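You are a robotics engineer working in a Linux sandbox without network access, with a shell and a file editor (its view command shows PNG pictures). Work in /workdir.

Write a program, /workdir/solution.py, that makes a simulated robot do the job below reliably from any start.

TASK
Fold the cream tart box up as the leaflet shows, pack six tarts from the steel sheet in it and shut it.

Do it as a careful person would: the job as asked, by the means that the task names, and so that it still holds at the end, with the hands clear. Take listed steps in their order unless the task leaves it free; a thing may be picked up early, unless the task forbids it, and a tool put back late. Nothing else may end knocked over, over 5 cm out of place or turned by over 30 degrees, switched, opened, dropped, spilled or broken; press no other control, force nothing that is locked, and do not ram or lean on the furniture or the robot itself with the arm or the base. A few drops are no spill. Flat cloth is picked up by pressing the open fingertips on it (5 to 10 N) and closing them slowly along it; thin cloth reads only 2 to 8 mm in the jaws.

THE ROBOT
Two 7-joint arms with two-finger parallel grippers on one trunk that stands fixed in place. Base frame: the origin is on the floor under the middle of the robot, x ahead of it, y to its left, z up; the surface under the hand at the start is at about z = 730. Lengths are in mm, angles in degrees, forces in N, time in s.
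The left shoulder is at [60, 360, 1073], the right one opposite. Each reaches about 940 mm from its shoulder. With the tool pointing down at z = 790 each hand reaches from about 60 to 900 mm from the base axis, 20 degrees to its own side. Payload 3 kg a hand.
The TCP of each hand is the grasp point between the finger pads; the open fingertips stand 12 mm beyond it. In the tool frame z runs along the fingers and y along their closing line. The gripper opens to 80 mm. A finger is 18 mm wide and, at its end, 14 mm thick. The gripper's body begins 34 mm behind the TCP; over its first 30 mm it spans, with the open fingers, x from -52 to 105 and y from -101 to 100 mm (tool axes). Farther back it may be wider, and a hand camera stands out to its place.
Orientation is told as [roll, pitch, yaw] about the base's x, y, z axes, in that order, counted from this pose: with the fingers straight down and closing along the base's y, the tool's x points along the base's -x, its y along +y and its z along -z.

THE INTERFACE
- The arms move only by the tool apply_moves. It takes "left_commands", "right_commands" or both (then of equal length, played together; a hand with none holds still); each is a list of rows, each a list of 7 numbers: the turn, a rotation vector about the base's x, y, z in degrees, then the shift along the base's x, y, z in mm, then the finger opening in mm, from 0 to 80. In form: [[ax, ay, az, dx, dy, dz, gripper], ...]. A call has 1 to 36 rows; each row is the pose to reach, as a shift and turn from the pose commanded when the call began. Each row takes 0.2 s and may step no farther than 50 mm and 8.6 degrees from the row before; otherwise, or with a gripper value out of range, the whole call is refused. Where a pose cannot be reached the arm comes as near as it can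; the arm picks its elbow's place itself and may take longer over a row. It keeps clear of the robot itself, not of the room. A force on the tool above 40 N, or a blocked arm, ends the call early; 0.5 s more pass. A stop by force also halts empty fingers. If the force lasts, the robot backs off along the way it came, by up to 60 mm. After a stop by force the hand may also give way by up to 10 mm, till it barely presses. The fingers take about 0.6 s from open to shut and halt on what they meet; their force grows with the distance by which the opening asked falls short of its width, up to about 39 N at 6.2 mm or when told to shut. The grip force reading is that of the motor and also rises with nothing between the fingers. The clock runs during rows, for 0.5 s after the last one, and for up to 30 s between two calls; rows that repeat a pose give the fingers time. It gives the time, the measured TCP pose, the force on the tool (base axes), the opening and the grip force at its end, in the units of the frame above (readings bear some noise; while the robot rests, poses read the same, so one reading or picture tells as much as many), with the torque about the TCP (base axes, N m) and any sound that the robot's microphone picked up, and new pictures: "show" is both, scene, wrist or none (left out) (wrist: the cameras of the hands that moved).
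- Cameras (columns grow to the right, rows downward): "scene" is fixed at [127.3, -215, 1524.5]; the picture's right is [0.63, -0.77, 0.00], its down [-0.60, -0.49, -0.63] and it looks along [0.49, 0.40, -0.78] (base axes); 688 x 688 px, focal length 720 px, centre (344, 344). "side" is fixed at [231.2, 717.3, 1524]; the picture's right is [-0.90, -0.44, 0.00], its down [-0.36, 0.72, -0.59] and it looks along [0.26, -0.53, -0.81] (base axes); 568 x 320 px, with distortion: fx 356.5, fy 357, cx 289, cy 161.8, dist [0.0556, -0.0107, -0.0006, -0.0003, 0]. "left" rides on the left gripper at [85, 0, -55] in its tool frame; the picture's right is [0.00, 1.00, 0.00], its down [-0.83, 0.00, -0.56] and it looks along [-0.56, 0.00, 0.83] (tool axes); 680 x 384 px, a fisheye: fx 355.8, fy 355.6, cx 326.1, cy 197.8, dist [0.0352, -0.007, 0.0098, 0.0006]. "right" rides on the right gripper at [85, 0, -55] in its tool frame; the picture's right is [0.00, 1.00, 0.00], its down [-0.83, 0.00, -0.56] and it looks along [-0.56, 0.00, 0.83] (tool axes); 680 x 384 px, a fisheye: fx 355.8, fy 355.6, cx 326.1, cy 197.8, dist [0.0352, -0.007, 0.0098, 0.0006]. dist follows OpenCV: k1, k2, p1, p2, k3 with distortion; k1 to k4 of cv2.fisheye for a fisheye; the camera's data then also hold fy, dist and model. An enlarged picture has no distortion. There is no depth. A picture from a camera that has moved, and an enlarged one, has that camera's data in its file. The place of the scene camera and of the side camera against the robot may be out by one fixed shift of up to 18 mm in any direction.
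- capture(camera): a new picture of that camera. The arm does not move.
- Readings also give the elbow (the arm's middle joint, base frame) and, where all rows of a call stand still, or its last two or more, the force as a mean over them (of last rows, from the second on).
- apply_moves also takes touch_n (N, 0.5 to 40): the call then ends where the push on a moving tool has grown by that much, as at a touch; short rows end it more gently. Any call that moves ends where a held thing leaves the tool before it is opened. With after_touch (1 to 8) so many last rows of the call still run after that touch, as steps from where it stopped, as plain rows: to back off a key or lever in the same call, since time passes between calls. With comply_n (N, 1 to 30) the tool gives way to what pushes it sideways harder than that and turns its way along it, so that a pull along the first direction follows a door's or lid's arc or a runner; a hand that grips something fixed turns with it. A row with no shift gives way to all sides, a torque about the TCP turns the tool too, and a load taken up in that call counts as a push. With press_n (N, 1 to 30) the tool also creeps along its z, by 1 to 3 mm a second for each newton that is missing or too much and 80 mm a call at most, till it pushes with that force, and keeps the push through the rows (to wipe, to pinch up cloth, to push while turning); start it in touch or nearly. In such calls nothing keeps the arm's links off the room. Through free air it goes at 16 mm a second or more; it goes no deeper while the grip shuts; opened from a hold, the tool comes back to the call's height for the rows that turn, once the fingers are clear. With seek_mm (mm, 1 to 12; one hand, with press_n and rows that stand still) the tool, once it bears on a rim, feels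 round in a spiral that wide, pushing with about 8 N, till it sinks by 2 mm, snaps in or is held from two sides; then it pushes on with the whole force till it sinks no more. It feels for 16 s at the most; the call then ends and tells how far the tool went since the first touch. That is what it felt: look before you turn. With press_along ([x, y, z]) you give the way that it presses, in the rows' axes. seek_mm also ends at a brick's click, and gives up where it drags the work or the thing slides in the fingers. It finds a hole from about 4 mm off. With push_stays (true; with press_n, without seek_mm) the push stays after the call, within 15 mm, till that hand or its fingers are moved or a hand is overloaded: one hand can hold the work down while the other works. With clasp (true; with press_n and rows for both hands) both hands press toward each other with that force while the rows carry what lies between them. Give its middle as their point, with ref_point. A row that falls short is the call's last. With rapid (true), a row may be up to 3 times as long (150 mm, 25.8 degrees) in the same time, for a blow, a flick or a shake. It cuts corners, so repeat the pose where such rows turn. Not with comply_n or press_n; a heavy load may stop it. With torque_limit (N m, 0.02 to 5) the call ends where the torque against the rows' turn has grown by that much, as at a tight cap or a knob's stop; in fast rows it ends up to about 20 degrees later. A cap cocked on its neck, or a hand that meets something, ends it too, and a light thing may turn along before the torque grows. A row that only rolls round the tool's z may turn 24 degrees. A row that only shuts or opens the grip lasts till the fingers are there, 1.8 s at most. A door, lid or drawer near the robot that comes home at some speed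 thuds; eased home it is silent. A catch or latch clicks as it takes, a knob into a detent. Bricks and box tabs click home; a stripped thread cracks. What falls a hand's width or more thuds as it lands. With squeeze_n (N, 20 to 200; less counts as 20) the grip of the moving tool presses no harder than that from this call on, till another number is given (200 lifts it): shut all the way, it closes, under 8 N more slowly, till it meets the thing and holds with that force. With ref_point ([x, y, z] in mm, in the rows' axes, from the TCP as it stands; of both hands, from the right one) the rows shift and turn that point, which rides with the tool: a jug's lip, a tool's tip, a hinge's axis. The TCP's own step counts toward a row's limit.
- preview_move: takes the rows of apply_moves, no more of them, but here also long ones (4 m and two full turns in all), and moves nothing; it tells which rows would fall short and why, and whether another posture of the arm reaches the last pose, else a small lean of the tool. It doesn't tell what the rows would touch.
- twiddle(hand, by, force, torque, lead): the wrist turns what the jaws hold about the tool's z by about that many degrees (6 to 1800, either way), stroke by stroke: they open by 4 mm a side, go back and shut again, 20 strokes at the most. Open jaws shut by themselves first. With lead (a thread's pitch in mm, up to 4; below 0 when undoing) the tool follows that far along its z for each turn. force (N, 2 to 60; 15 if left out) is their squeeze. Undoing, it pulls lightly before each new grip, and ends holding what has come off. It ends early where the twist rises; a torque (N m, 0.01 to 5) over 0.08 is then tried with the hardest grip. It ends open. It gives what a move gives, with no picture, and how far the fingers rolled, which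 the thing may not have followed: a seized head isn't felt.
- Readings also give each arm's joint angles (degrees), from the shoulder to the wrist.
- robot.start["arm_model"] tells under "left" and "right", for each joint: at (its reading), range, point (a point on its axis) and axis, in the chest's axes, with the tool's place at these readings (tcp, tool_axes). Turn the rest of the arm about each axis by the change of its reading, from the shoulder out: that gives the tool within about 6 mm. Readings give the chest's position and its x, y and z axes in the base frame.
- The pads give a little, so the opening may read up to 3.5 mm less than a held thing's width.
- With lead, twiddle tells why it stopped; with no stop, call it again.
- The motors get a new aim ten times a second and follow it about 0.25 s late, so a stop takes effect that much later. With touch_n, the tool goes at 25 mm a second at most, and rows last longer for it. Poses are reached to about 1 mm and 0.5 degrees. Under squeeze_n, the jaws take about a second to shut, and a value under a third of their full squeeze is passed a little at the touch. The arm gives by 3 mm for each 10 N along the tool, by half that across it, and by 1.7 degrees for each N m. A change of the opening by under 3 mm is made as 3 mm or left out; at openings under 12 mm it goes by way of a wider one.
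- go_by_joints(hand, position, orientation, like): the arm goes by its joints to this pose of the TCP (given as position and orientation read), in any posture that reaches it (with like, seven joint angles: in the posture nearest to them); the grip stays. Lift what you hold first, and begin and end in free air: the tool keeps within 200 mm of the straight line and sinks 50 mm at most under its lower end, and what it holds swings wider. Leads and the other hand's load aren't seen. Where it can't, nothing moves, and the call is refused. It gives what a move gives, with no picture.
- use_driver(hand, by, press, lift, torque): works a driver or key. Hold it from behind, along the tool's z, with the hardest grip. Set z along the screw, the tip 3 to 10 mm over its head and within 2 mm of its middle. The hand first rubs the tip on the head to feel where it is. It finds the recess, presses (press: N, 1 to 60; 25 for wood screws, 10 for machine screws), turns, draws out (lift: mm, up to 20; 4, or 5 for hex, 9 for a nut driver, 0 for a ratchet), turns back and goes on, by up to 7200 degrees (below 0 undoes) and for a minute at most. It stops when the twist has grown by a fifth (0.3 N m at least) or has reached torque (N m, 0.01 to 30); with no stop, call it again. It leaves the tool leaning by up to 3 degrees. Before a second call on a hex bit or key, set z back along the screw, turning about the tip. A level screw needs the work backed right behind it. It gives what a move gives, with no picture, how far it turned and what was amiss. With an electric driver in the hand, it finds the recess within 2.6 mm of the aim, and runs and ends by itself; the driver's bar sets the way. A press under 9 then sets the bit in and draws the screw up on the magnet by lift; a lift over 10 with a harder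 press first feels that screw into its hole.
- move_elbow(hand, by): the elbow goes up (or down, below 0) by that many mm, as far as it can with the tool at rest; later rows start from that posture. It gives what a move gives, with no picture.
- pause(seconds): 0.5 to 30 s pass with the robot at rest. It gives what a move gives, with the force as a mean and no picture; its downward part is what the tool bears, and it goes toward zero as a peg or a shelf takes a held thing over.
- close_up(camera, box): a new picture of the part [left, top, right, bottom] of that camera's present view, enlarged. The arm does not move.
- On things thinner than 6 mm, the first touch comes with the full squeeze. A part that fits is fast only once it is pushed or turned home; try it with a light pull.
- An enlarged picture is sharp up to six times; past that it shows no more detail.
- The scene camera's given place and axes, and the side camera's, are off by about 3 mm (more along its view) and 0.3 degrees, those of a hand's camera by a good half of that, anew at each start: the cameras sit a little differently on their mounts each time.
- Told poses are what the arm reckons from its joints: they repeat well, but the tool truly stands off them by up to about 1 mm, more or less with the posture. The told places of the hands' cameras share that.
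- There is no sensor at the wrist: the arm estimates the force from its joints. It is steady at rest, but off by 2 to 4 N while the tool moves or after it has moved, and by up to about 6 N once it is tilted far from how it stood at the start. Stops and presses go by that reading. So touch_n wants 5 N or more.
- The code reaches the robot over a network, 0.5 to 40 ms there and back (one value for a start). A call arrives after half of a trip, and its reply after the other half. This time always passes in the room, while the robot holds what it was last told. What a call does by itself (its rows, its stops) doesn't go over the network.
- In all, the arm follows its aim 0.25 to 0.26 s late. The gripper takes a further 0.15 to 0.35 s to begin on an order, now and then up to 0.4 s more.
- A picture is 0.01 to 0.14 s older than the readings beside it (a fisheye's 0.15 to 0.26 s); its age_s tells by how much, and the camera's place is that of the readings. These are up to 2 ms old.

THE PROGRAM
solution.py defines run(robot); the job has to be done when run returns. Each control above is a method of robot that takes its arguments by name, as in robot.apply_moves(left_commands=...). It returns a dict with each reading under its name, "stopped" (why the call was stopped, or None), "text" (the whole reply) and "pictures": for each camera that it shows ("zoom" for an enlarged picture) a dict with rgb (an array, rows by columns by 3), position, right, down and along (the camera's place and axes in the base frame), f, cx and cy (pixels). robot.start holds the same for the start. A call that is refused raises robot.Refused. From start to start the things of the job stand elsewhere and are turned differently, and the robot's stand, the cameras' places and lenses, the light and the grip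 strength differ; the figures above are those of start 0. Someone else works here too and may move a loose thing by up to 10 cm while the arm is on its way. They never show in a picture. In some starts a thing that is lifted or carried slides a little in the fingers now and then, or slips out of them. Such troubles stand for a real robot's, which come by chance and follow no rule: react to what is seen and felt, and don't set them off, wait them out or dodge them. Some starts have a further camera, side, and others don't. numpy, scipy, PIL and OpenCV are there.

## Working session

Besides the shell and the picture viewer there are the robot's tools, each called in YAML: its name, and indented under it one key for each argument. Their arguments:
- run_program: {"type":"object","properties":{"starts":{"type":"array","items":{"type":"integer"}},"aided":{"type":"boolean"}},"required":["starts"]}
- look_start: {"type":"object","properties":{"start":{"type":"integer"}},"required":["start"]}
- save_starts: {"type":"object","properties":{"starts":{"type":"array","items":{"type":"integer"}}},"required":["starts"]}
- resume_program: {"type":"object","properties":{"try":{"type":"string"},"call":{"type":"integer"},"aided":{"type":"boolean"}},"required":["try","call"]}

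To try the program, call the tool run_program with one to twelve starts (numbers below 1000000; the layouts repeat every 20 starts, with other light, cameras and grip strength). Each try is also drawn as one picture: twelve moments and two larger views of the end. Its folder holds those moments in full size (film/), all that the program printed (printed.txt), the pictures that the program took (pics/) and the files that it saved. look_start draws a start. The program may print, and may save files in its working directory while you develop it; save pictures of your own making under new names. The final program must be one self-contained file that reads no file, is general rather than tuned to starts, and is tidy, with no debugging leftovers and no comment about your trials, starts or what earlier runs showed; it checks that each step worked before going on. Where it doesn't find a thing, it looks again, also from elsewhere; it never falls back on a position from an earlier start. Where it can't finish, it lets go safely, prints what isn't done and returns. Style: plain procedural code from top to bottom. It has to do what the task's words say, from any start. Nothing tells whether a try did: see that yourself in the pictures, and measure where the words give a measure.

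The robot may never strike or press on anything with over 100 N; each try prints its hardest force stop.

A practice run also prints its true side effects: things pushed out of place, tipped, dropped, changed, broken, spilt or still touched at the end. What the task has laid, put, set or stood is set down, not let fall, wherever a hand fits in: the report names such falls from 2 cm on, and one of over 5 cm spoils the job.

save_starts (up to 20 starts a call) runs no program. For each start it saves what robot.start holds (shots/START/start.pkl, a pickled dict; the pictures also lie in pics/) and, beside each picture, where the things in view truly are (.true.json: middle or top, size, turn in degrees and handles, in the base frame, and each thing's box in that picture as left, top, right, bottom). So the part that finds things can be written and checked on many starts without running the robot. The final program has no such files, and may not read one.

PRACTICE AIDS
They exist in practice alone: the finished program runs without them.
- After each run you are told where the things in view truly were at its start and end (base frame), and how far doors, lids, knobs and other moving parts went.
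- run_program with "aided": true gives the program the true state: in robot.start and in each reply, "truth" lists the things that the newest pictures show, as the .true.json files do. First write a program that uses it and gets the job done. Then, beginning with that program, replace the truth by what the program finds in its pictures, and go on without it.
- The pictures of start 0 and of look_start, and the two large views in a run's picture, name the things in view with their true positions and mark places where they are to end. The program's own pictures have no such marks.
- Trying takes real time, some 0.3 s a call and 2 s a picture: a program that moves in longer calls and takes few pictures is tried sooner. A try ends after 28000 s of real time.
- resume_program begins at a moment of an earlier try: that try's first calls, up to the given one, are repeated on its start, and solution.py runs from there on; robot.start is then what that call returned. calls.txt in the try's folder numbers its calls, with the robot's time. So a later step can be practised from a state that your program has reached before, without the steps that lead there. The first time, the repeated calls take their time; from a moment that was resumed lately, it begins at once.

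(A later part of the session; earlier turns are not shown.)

View /workdir/runs/134_start1039/film.png

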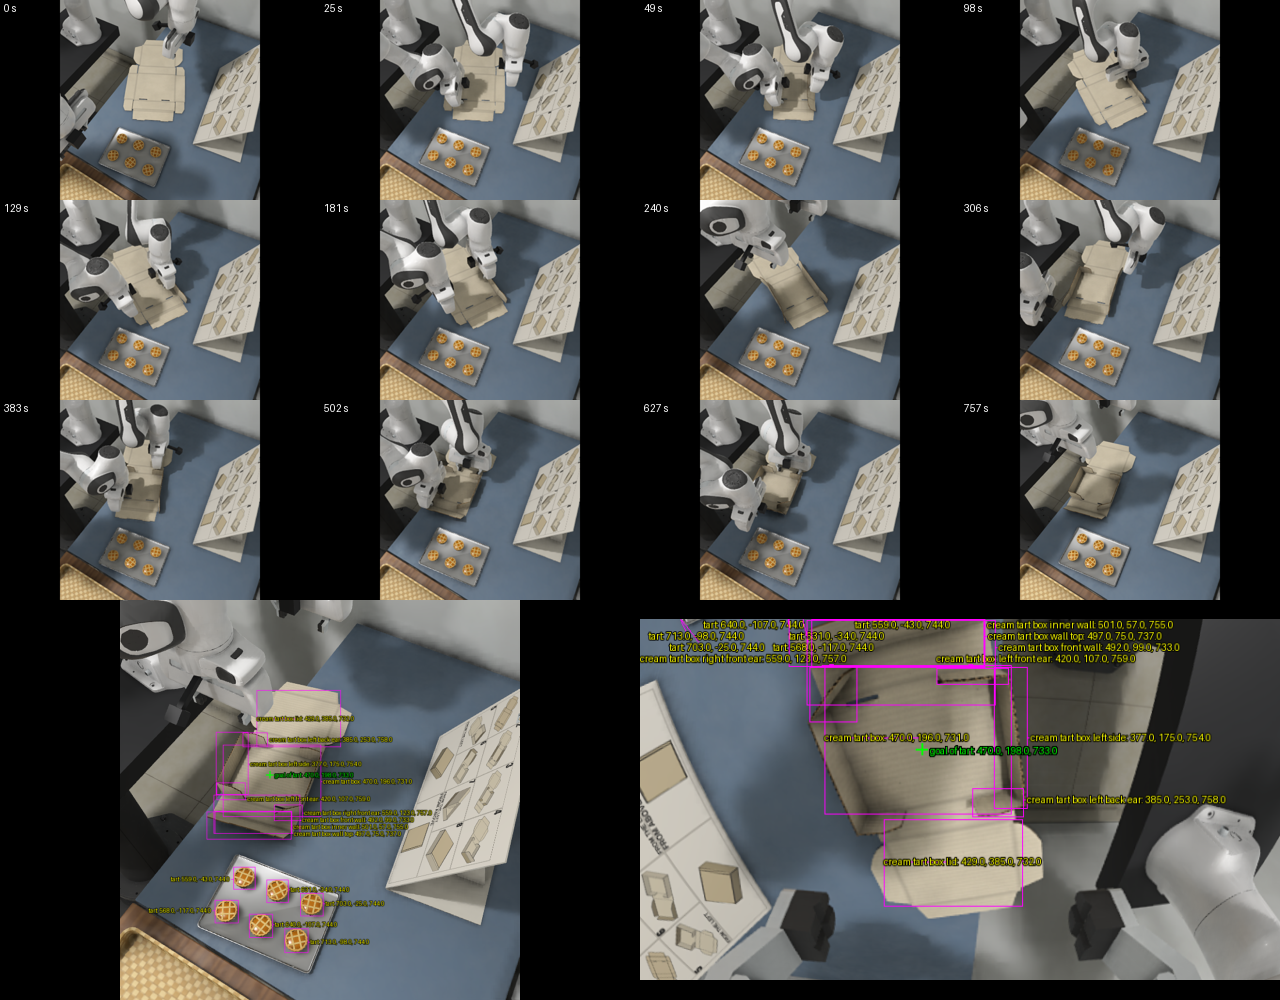

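```bash
cd /workdir; cp solution.py old/solution_run134.py; awk '{printf "%s:%s:%s ", $1,$2,substr($4,1,3)}' runs/134_start1039/calls.txt | fold -w 220 | tail -22
```

```text
5.3:app 57:116.8:app 58:117.6:app 59:119.1:app 60:121.1:app 61:122.2:app 62:124.0:app 63:128.9:app 64:131.9:app 65:132.8:app 66:134.4:app 67:139.5:app 68:160.1:pau 69:162.8:app 70:163.9:app 71:166.6:app 72:168.0:app 73:1
70.9:app 74:175.3:go_ 75:175.4:cap 76:175.4:cap 77:178.9:app 78:180.7:app 79:180.7:cap 80:180.8:cap 81:180.9:pre 82:182.5:app 83:184.0:app 84:185.0:app 85:186.5:app 86:188.5:app 87:189.6:app 88:191.4:app 89:196.3:app 90:
199.3:app 91:200.2:app 92:201.6:app 93:206.7:app 94:227.2:pau 95:229.8:app 96:230.9:app 97:233.7:app 98:235.8:app 99:239.5:app 100:239.5:cap 101:239.6:cap 102:244.8:app 103:248.6:app 104:249.7:app 105:249.8:cap 106:249.8
:cap 107:251.3:app 108:253.2:app 109:256.2:app 110:258.9:app 111:262.5:app 112:263.4:go_ 113:263.5:cap 114:263.5:cap 115:268.3:app 116:270.0:app 117:270.0:cap 118:270.1:cap 119:270.3:pre 120:271.8:app 121:273.1:app 122:2
73.9:app 123:275.4:app 124:279.4:app 125:287.9:pau 126:290.1:app 127:291.2:app 128:294.0:app 129:295.3:app 130:299.5:app 131:300.9:go_ 132:300.9:cap 133:301.0:cap 134:306.4:app 135:308.0:app 136:308.0:cap 137:308.1:cap 1
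38:308.3:pre 139:309.8:app 140:311.2:app 141:311.9:app 142:313.6:app 143:317.6:app 144:326.1:pau 145:328.2:app 146:329.4:app 147:332.1:app 148:333.3:app 149:338.0:app 150:338.1:cap 151:338.1:cap 152:342.8:app 153:343.9:g
o_ 154:347.0:app 155:348.2:app 156:348.2:cap 157:348.3:cap 158:349.7:app 159:351.7:app 160:353.2:app 161:355.9:app 162:359.5:app 163:359.5:cap 164:359.6:cap 165:363.9:app 166:365.5:app 167:365.5:cap 168:365.6:cap 169:365
.7:pre 170:367.3:app 171:368.6:app 172:369.4:app 173:370.9:app 174:374.9:app 175:383.4:pau 176:385.6:app 177:386.7:app 178:389.4:app 179:390.8:app 180:394.6:app 181:396.2:go_ 182:396.3:cap 183:396.4:cap 184:400.4:app 185
:401.4:go_ 186:404.6:app 187:405.7:app 188:405.8:cap 189:405.8:cap 190:407.3:app 191:409.2:app 192:411.1:app 193:413.9:app 194:417.4:app 195:417.5:cap 196:417.5:cap 197:422.4:app 198:424.1:app 199:424.2:cap 200:424.2:cap
 201:424.4:pre 202:425.9:app 203:427.3:app 204:428.0:app 205:429.6:app 206:433.5:app 207:442.1:pau 208:444.4:app 209:445.5:app 210:448.3:app 211:449.6:app 212:453.8:app 213:453.8:cap 214:453.8:cap 215:458.3:app 216:459.9
:app 217:459.9:cap 218:459.9:cap 219:460.1:pre 220:461.6:app 221:463.2:app 222:464.1:app 223:465.9:app 224:467.8:app 225:469.0:app 226:470.7:app 227:471.5:app 228:472.2:app 229:475.8:app 230:478.1:app 231:479.1:app 232:4
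87.2:app 233:490.0:app 234:491.3:app 235:492.6:app 236:494.0:app 237:495.3:app 238:496.5:app 239:498.6:app 240:499.8:app 241:500.7:app 242:502.2:app 243:504.3:app 244:506.5:app 245:507.4:app 246:510.2:app 247:511.3:app 2
48:515.5:app 249:515.5:cap 250:515.5:cap 251:520.1:app 252:521.6:app 253:521.7:cap 254:521.7:cap 255:523.6:app 256:524.9:app 257:529.0:app 258:529.1:cap 259:529.1:cap 260:533.6:app 261:535.2:app 262:535.2:cap 263:535.3:c
ap 264:535.5:pre 265:537.0:app 266:538.5:app 267:539.3:app 268:541.0:app 269:543.0:app 270:544.1:app 271:545.9:app 272:546.6:app 273:547.4:app 274:548.1:app 275:551.7:app 276:554.0:app 277:555.0:app 278:563.1:app 279:565
.9:app 280:567.2:app 281:568.5:app 282:569.9:app 283:571.2:app 284:572.4:app 285:574.5:app 286:575.7:app 287:576.4:app 288:579.2:app 289:581.3:app 290:582.3:app 291:585.0:app 292:586.2:app 293:590.3:app 294:590.4:cap 295
:590.4:cap 296:594.9:app 297:596.5:app 298:596.5:cap 299:596.6:cap 300:598.5:app 301:599.6:app 302:603.8:app 303:603.8:cap 304:603.9:cap 305:608.4:app 306:609.9:app 307:610.0:cap 308:610.0:cap 309:610.2:pre 310:611.8:app
 311:613.3:app 312:614.0:app 313:615.9:app 314:617.9:app 315:619.0:app 316:620.8:app 317:621.7:app 318:622.4:app 319:623.2:app 320:626.7:app 321:629.1:app 322:630.0:app 323:638.2:app 324:640.9:app 325:642.3:app 326:643.6
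:app 327:645.0:app 328:646.3:app 329:647.4:app 330:649.6:app 331:650.7:app 332:651.5:app 333:654.4:app 334:656.6:app 335:657.5:app 336:660.3:app 337:661.4:app 338:665.6:app 339:665.6:cap 340:665.6:cap 341:670.2:app 342:6
71.7:app 343:671.8:cap 344:671.8:cap 345:673.7:app 346:674.9:app 347:679.0:app 348:679.1:cap 349:679.1:cap 350:683.6:app 351:685.1:app 352:685.2:cap 353:685.3:cap 354:685.4:pre 355:687.0:app 356:688.5:app 357:689.3:app 3
58:691.0:app 359:693.0:app 360:694.1:app 361:696.0:app 362:696.7:app 363:697.5:app 364:698.2:app 365:701.8:app 366:704.1:app 367:705.1:app 368:713.2:app 369:716.0:app 370:717.3:app 371:718.7:app 372:720.0:app 373:721.4:a
pp 374:722.5:app 375:724.7:app 376:725.8:app 377:726.5:app 378:729.1:app 379:731.2:app 380:732.2:app 381:734.9:app 382:736.1:app 383:740.2:app 384:740.3:cap 385:740.4:cap 386:744.8:app 387:746.6:app 388:746.6:cap 389:746
.7:cap 390:748.6:app 391:749.9:app 392:754.1:app 393:755.1:go_ 394:755.1:cap 395:755.2:cap 396:757.2:app 
```

```bash
cd /workdir; ls; cmp solution.py old/solution_run134.py && echo same; wc solution.py; cat t18b.py
```

```text
L20.pkl
__pycache__
armm.py
cam.py
cut.sh
dev.py
devx.sh
e.py
e1.py
ed.py
fn.sh
k2.py
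k3.py
kin.py
lay20.pkl
layouts.pkl
lg.sh
lib0.py
lib1.py
lib2.py
lib3.py
lib4.py
lib5.py
mk.sh
mklay.py
mkres.py
newplan.py
off.py
old
pics
runs
shots
show.sh
sm.sh
solution.py
src
src_ctx10
src_ctx11
src_ctx12a
src_ctx12b
src_ctx13a
src_ctx14a
src_ctx15a
src_ctx16a
src_ctx16b
src_ctx17a
src_ctx18a
src_ctx18b
src_ctx6
src_ctx7
src_ctx8
src_ctx9
start0
t1.py
t10.py
t11.py
t12.py
t16a.py
t16b.py
t17a.py
t17b.py
t17c.py
t17d.py
t18a.py
t18b.py
t18c.py
t2.py
t3.py
t4.py
t5.py
t6.old
t6.out
t6.py
t7.py
t8.py
t9.py
t_a.py
t_apart.py
t_g1.py
t_g2.py
t_g3.py
t_g4.py
t_g5.py
t_g6.py
t_grip.py
t_guard3_DO_NOT_RUN.py
t_sv.py
t_v.py
t_v2.py
t_v3.py
tr_lid.txt
tr_lid2.txt
tr_lid3.txt
same
 1784 10532 80948 solution.py
import sys,glob,os,cv2,numpy as np
run=sys.argv[1]
ds=sorted(glob.glob('runs/%s_start*'%run))
A=[];B=[]
for d in ds:
    fs=sorted(glob.glob(d+'/pics/*.png'),key=lambda f:int(os.path.basename(f).split('_')[0]))
    def tile(f,crop):
        im=cv2.imread(f); im=im[crop[1]:crop[3],crop[0]:crop[2]]; im=cv2.resize(im,(400,300),interpolation=cv2.INTER_AREA)
        cv2.putText(im,d.split('start')[1]+' '+os.path.basename(f),(4,16),0,0.55,(0,255,255),1); return im
    A.append(tile(fs[-6],(84,0,596,384))); B.append(tile(fs[-1],(84,0,596,384)))
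for L,n in ((A,'a'),(B,'b')):
    L+=[L[0]*0]*(-len(L)%4)
    cv2.imwrite('/tmp/sheet_%s.png'%n,np.vstack([np.hstack(L[i:i+4]) for i in range(0,len(L),4)]))
```

```bash
cd /workdir; python3 t18b.py 134; ls -la /tmp/sheet_a.png /tmp/sheet_b.png; ls runs/134
```

```text
-rw-r--r-- 1 agent agent 2097574 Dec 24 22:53 /tmp/sheet_a.png
-rw-r--r-- 1 agent agent 2003009 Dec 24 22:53 /tmp/sheet_b.pngls: cannot access 'runs/134': No such file or directory
```

View /tmp/sheet_a.png

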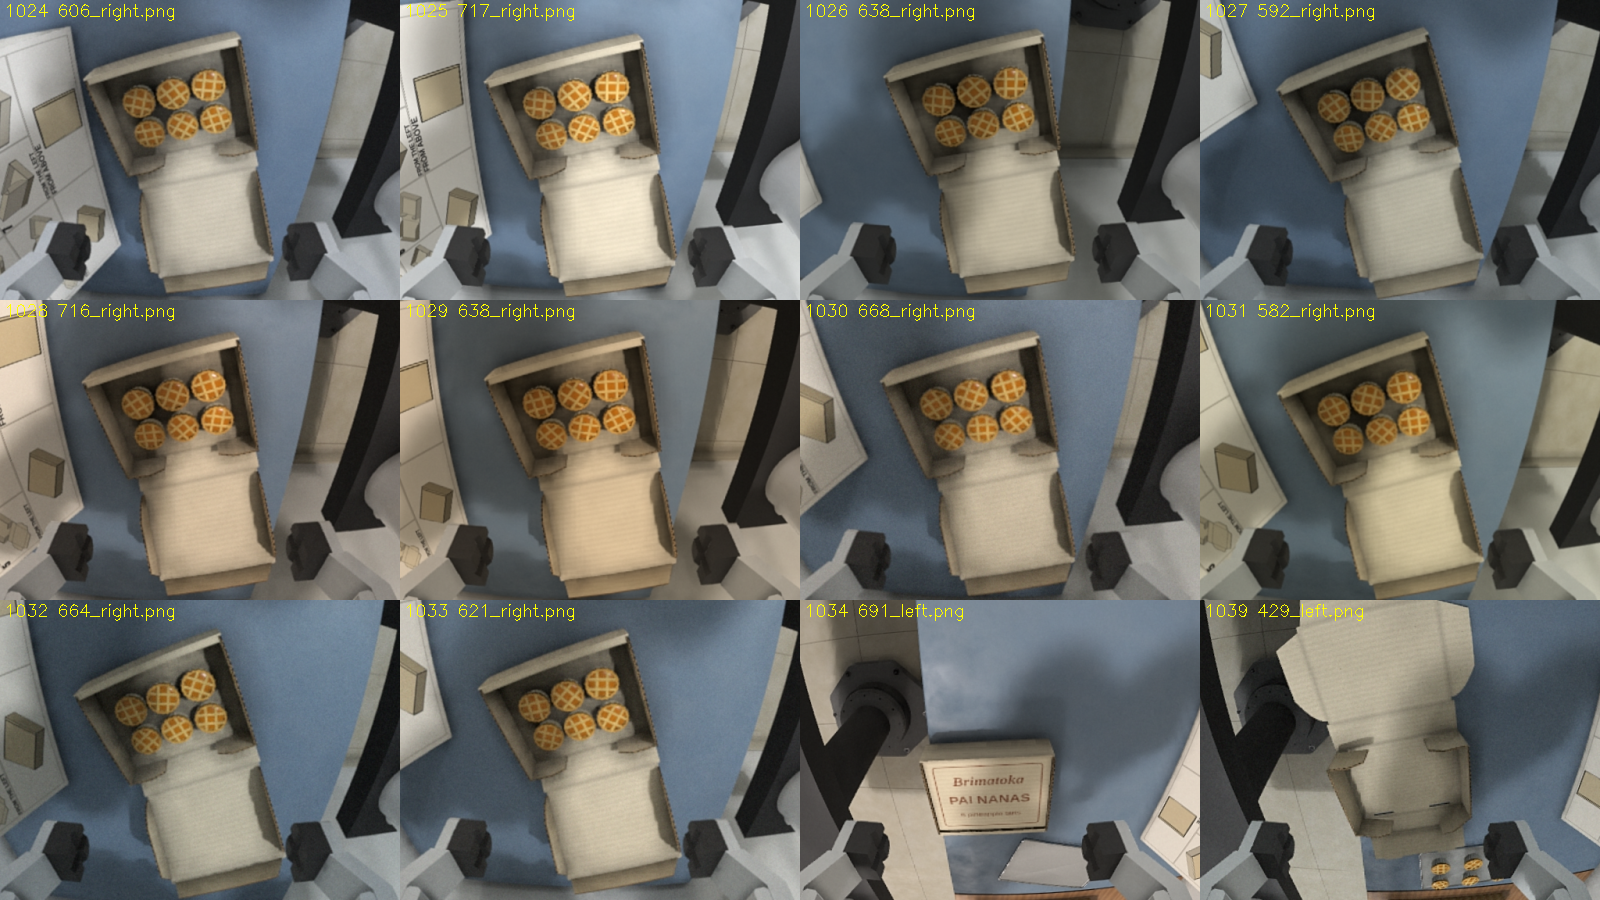

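View /tmp/sheet_b.png

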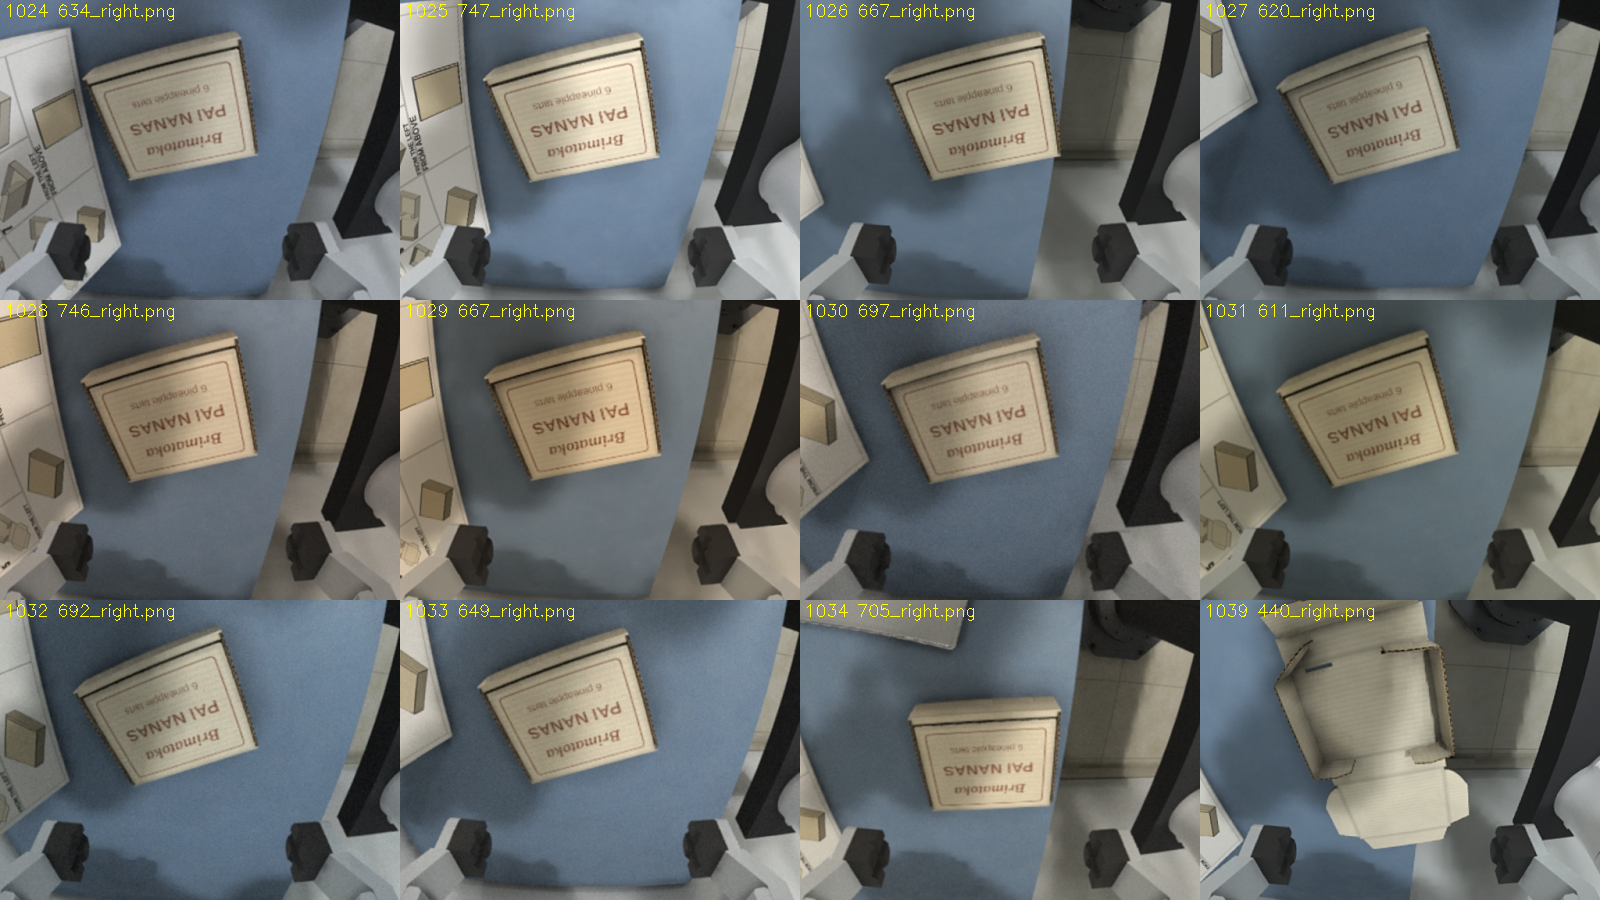

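```bash
cd /workdir; cat src/e_fold.py
```

```text
# ---------------------------------------------------------------- folding

def press_down(hand, pin, newtons=24):
    """Pin the card to the table."""
    work(hand, [raised(pin, 3)], mm=15)
    S['pinning'] = hand
    idle = reading(hand, 'contact_force')[2]
    depth = 0.29 * newtons
    work(hand, [raised(pin, -depth)], mm=2.1)
    force = max(reading(hand, 'contact_force')[2] - idle, 1)
    work(hand, [raised(pin, -depth * np.clip(newtons / force, 1, 2))], mm=2.1)
    S['pinned at'] = measured(hand)[0]


def ease_pin(hand):
    """Take about 10 N off the pinning hand."""
    move(hand, [raised(S['aim'][hand], 3)], mm=2)


def follow_pin(hand):
    """Allow for the card having slid as far as the pinning hand has given way."""
    (dx, dy, _), S['pinned at'] = measured(hand)[0] - S['pinned at'], measured(hand)[0]
    S['box'] = {**S['box'], 'x': S['box']['x'] + dx, 'y': S['box']['y'] + dy}


def lift_off(hand, pin):
    """Take the pinning hand off the card and raise both hands clear of it."""
    work(hand, [raised(pin, 4)], mm=4)
    S['pinning'] = None
    let_go()


def skim_height(hand, pose, gap):
    """Feel for the table under a pose of height 0. Gives the aim at which the fingertips clear it by a gap."""
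    work(hand, [raised(pose, 2.5)], mm=15)
    work(hand, [raised(pose, -2.2)], mm=0.7)
    z = tip_height(hand) + gap
    work(hand, [raised(pose, z)] * 3)
    return 2 * z - tip_height(hand)


def push_edge(hand, pose, out):
    """From a pose at an edge, push on it with about 17 N. Gives how far the aim then lies beyond the edge."""
    idle = box_force(hand) @ out
    for depth in (7, 9, 11, 13):
        work(hand, [(pose[0] - out * depth, *pose[1:])], mm=2.2)
        if box_force(hand) @ out - idle > 15:
            break
    return depth


def flap(name, hand, crease, out, length, opening, top, hold, pin):
    """A flap that one hand bends to an angle and holds there for some seconds, while the other pins the card."""
    return {'name': name, 'hand': hand, 'crease': np.array([*crease, 0.0]), 'out': out, 'length': length,
            'opening': opening, 'top': top, 'hold': hold, 'pin': pin}


def pin_at(x, y, camera_side, lean=0):
    return at((x, y, CARD), leaning(camera_side, lean), 80, (9 * np.sign(lean), 0, TIP[2]))


SIDES = [flap('left side', 'left', (91.5, 25), X, 45, 60, 153, 20, pin_at(-62, -40, -X, 18)),
         flap('right side', 'right', (-91.5, -25), -X, 45, 60, 153, 20, pin_at(62, 40, X))]
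WINGS = [flap('left wing', 'left', (86.6, 205), X, 37, 36, 155, 12, pin_at(-58, 205, -X, 18)),
         flap('right wing', 'right', (-86.6, 205), -X, 37, 36, 155, 12, pin_at(64, 230, X, 18))]
TUCK = flap('tuck', 'left', (0, 264.5), Y, 36.5, 60, 116, 12, pin_at(0, 133, -Y, 20))
BACK = flap('back wall', 'left', (0, 76.5), Y, 188, 60, 90, 8, on_side('right', 12, 0, -25))


def by_flap(part, distance, z, lean=0):
    """The inner edges of the fingertips at a distance out from a flap's crease and at a height."""
    return at(part['crease'] + part['out'] * distance + Z * z, leaning(part['out'], lean), part['opening'], TIP_FRONT)


def under_flap(part, angle, overlap=9):
    """The fingers behind the edge of a flap that stands at an angle."""
    lean = min(15, 178 - angle)
    slope, length = max(angle, 90 - lean), part['length']
    if angle < 90:
        overlap = min(overlap, (length * sin(angle) - 2 - 18 * sin(lean)) / sin(slope))
    return by_flap(part, length * cos(angle) + CARD / 2 * sin(angle) - overlap * cos(slope),
                   length * sin(angle) + CARD / 2 * (1 - cos(angle)) - overlap * sin(slope), lean)


def pinned(hand, pin, poses):
    """The stances of a fold: a hand at each of its poses while the other is on the card, and lifted before and after."""
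    return ([{hand: poses[0], OTHER[hand]: raised(pin, 75)}] + [{hand: pose, OTHER[hand]: pin} for pose in poses]
            + [{hand: poses[-1], OTHER[hand]: raised(pin, 85)}])


def flap_stances(part):
    edge = part['length'] + 5
    return pinned(part['hand'], part['pin'], [by_flap(part, edge, 75), by_flap(part, edge, 0), by_flap(part, edge, 7, 15),
                                              under_flap(part, part['top']), by_flap(part, 26, 85)])


def fold_flap(part):
    """Push on the flap's edge and lift it by friction, get under it, bend it well over and hold it."""
    hand, pinning, length = part['hand'], OTHER[part['hand']], part['length']
    hover({hand: by_flap(part, length + 5, 75), pinning: raised(part['pin'], 72)}, ahead=flap_stances(part))
    press_down(pinning, part['pin'])
    z = skim_height(hand, by_flap(part, length + 5, 0), 0.7)
    depth = push_edge(hand, by_flap(part, length, z), part['out'])
    work(hand, [by_flap(part, length * cos(angle) - depth, z + length * sin(angle), min(15, 2.3 * angle))
                for angle in np.r_[1, 2.5, 4, 6, 8, 11:56:4, 55, 55, 55, 55, 55]])
    work(hand, [by_flap(part, length * cos(angle) + out, length * sin(angle), 15) for angle, out in ((48, -5), (42, 2), (30, 8))]
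         + [by_flap(part, length + 7, 7, 15)], mm=5)
    follow_pin(pinning)
    ease_pin(pinning)
    work(hand, [by_flap(part, length - 3, 6.5, 15)], mm=3)
    work(hand, [under_flap(part, angle) for angle in np.r_[24:61:4, np.linspace(67, part['top'], 13)]])
    pause(part['hold'])
    work(hand, [under_flap(part, angle) for angle in np.linspace(part['top'] - 10, 70, 8)]
         + [by_flap(part, 22, 45, 8), by_flap(part, 26, 75)])
    lift_off(pinning, part['pin'])


def ear(side, end, hand, pin):
    return {'name': f'{side} {end} ear', 'hand': hand, 'x': SIDE[side], 'y': 1 if end == 'back' else -1, 'pin': pin}


EARS = [ear('right', 'back', 'right', pin_at(25, 240, Y, 20)), ear('left', 'back', 'left', pin_at(-64, -107, -X)),
        ear('right', 'front', 'right', pin_at(64, 170, X)), ear('left', 'front', 'right', pin_at(64, 170, X))]


# An ear's angle, and how far in from the side and out from the ear's crease the fingertips then are.
EAR_WAY = np.array([(-60, -60, 45), (-25, -25, 45), (-10, -20.4, 59), (6, -5, 59.4), (25, 9, 55), (48, 22, 46), (62, 27, 39),
                    (74, 31.5, 32.7), (86, 33.5, 26), (105, 32.5, 17.8), (120, 29, 11.5), (135, 23.5, 6.1), (143, 20.5, 3.7)]).T
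EAR_SPLAY = -13


def behind_ear(part, angle, z=14):
    """The nearly shut fingers behind an ear that is turned in by an angle."""
    inward, outward = (np.interp(angle, EAR_WAY[0], way) for way in EAR_WAY[1:])
    axes = leaning(-X, -part['x'] * np.interp(angle, [50, 90], [20, 0]))
    return at((part['x'] * (91.5 - inward), part['y'] * (73.5 + outward), z), axes, 4)


def ear_stances(part):
    turning = [behind_ear(part, angle) for angle in (-15, 10, 50, 90, 138)]
    return pinned(part['hand'], part['pin'], [behind_ear(part, EAR_SPLAY - 20, 80), *turning, behind_ear(part, 62, 85)])


def fold_ear(part):
    """Come down outside an ear, however far it is splayed and its side leans out, and sweep it well round."""
    hand, pinning, box = part['hand'], OTHER[part['hand']], S['box']
    outside = min(box[part['name']], EAR_SPLAY) - 20 - 0.8 * max(0, 87 - box[PANELS[part['name']][0]])
    hover({hand: behind_ear(part, outside, 80), pinning: raised(part['pin'], 72)}, ahead=ear_stances(part))
    press_down(pinning, part['pin'], 16)
    work(hand, [behind_ear(part, outside)], mm=15)
    work(hand, [behind_ear(part, angle) for angle in np.r_[-25, -10:138:10, 138]], mm=15)
    pause(8)
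    work(hand, [behind_ear(part, angle) for angle in np.r_[125:62:-15, 62]] + [behind_ear(part, 62, 75)])
    lift_off(pinning, part['pin'])


FRONT_PIN = pin_at(25, 106, Y, 20)
FRONT_CREASE, FRONT_EDGE = -76.5, -170.2


def by_front(x, y, z, lean=0, opening=38):
    """The outer face of the finger that is nearer to the box, at its tip."""
    return at((x, y, z), rot(X, lean) @ leaning(-X), opening, (0, opening / 2 + 14, TIP[2]))


def front_stances():
    return pinned('right', FRONT_PIN, [by_front(-18, FRONT_EDGE - 14, 80, 0, 14), by_front(-18, FRONT_EDGE - 8, 0, 0, 14),
                                       by_front(-68, FRONT_EDGE - 14, 5.5), rolling(90, 20), rolling(90, 55),
                                       propping(-81, 34, 30, 38), by_front(-68, -38, 10), pinching(-74, 62, 80)])


def lift_front_edge():
    z = skim_height('right', by_front(-18, FRONT_EDGE - 4, 0, 0, 14), 0.6)
    radius = FRONT_CREASE - FRONT_EDGE - push_edge('right', by_front(-18, FRONT_EDGE, z, 0, 14), -Y)
    work('right', [by_front(-18, FRONT_CREASE - np.sqrt(radius ** 2 - h ** 2), z + h, min(10, 1.8 * h), 14)
                   for h in (0.7, 2, 3.5, 5.5, 8, 11, 14, 18, 22, 26, 30, 35, 40, 45, 50)])
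    work('right', [by_front(-18, FRONT_CREASE - np.sqrt(93.8 ** 2 - h ** 2), h - 9, 10, 14) for h in (45, 35, 25)]
         + [by_front(-18, FRONT_EDGE - 8, 6, 10, 14)], mm=8)


def rolling(wall, curl):
    """The fingertip near the inner wall's end, with the front wall at an angle and the rest curled in by another."""
    return by_front(-68, FRONT_CREASE - 45.2 * cos(wall) - 40 * cos(wall + curl) - CARD / 2 * sin(wall + curl),
                    1.5 + 45.2 * sin(wall) + 40 * sin(wall + curl) - CARD / 2 * cos(wall + curl), 10)


def propping(y, z, lean, opening):
    """The inner edge of the rear fingertip, while the other finger reaches over the front wall."""
    return at((-68, y, z), rot(X, lean) @ leaning(-X), opening, (0, -opening / 2, TIP[2]))


def propping_way():
    """Poses that turn a well curled inner wall down. It is too slack to take the front wall along, so the rear finger props that up."""
    down = ((34, 26, 38), (35, 22, 35), (36, 18, 35), (36, 14, 32), (37, 10, 32), (33, 8.5, 32), (29, 7, 32), (25, 5.5, 32),
            (21, 4, 32), (17, 2.5, 28), (13, 1, 28), (10, 0, 28))
    return ([propping(-215, 60, 10, 38)] * 3 + [propping(y, 34, 30, 38) for y in np.linspace(-150, -81, 15)]
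            + [propping(-81, *step) for step in down])


def rolling_way(curl):
    """Poses that raise the front wall and turn the inner wall down, from as far as it is curled already."""
    if curl > 35:
        return propping_way()
    outside = by_front(-68, FRONT_EDGE - 14, 5.5)
    if curl < 15:
        up = [by_front(-68, FRONT_CREASE - 96.5 * cos(a) - CARD / 2 * sin(a) + 1.5, max(5.5, 96.5 * sin(a) - 9.5),
                       np.interp(a, [10, 30], [0, 10])) for a in np.r_[6:51:4, 55:91:5]]
    else:
        up = [rolling(a, curl) for a in np.linspace(10, 90, 17)]
    down = [by_front(-68, -38.5, z, np.interp(z, [15, 37], [0, 10])) for z in (53, 49, 45, 41, 37, 33, 29, 25, 20, 15, 10)]
    return [opened(outside, 14), outside, outside] + up + [rolling(90, a) for a in np.arange(7.5, 76, 7.5) if a > curl] + down


def pinching(y, z, opening):
    return at((-68, y, z), leaning(-X), opening)


def lock_front():
    """Pinch the double wall shut and stroke its tabs down into the slots."""
    work('right', [pinching(-65.5, 10, 25)] * 4, soft=2, squeeze_n=200)
    for z in (10, 12, 14, 16, 18, 18):
        gap = S['reply']['right_finger_gap']
        if gap > 14:
            work('right', [pinching(-79.8 + gap / 2, z, gap - 7)] * 4, soft=2)
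    work('right', [pinching(-73.5, 16, 0)] * 4, soft=2)
    work('right', [pinching(-73.5, 15, 7.5)] * 3, soft=2)
    work('right', [pinching(-73.5, 3.5, 7.5)], mm=1.5, soft=2)
    work('right', [pinching(-74, 6, 30)] * 3, soft=2)


def leave_front():
    """Give the front wall room to spring back, so that it cannot cling to the rising fingers."""
    work('left', [raised(FRONT_PIN, -4)], mm=2)
    pose, height = S['aim']['right'], tip_height('right')
    if height < 50 and to_box(pose[0])[1] > -90:
        pose = opened(pose, 80)
    move('right', [pose] * 4 + [raised(pose, max(0, 62 - height))], mm=15, soft=2)
    work('right', [by_front(-68, -125, 85, 0, pose[2])], mm=15)


def roll_front():
    """Raise the front wall, roll the inner wall over the ears and lock it."""
    box = S['box']
    hover({'right': by_front(-18, FRONT_EDGE - 14, 80, 0, 14), 'left': raised(FRONT_PIN, 75)}, ahead=front_stances())
    press_down('left', FRONT_PIN)
    try:
        if box.get('front wall', 0) < 20:
            lift_front_edge()
        ease_pin('left')
        work('right', rolling_way(box.get('wall top', 0) + box.get('inner wall', 0)), mm=15, soft=2)
        lock_front()
    finally:
        leave_front()
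    lift_off('left', FRONT_PIN)


def on_rim(z):
    return at((0, -70, z), leaning(-Y), 80)


def press_front():
    """Press the rolled wall down over both its tabs."""
    hover({'right': on_rim(80)})
    work('right', [on_rim(53)], mm=15)
    work('right', [on_rim(39)] * 3, mm=1.5)
    work('right', [on_rim(53)], mm=4)
    work('right', [on_rim(90)], mm=20)


def back_stances():
    return pinned('left', BACK['pin'], [by_flap(BACK, 215, 75), by_flap(BACK, 215, 0), by_flap(BACK, 203, 12, 15),
                                        under_flap(BACK, 90, 15), by_flap(BACK, 205, 215, 15)])


def raise_back():
    """Lift the lid at its far end and swing it up with the back wall, while the other hand holds a side."""
    hover({'left': by_flap(BACK, 215, 75), 'right': on_side('right', 80, y=-25)}, ahead=back_stances())
    pinch_side('right', -25)
    work('right', [BACK['pin']], mm=1.5)
    z = skim_height('left', by_flap(BACK, 215, 0), 1.2)
    work('left', [by_flap(BACK, 194, z)], mm=6)
    work('left', [by_flap(BACK, 185.4, z)], mm=2.2)
    work('left', [by_flap(BACK, 185.4 * cos(angle), z + 185.4 * sin(angle), min(15, 2 * angle))
                  for angle in np.r_[0.4, 1, 2, 3, 4, 6, 8, 10:41:3]])
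    work('left', [by_flap(BACK, 185.4 * cos(angle), z + 185.4 * sin(angle), 15) for angle in (35, 30, 25, 20, 15, 10, 6)]
         + [by_flap(BACK, 203, 12, 15)])
    work('left', [under_flap(BACK, angle, 15) for angle in np.r_[8:65:4, 66:91:4]])
    pause(BACK['hold'])
    work('left', [under_flap(BACK, angle, 15) for angle in range(84, 35, -6)] + [by_flap(BACK, 205, 95, 15), by_flap(BACK, 205, 215, 15)])
    release_side('right', -25)
```

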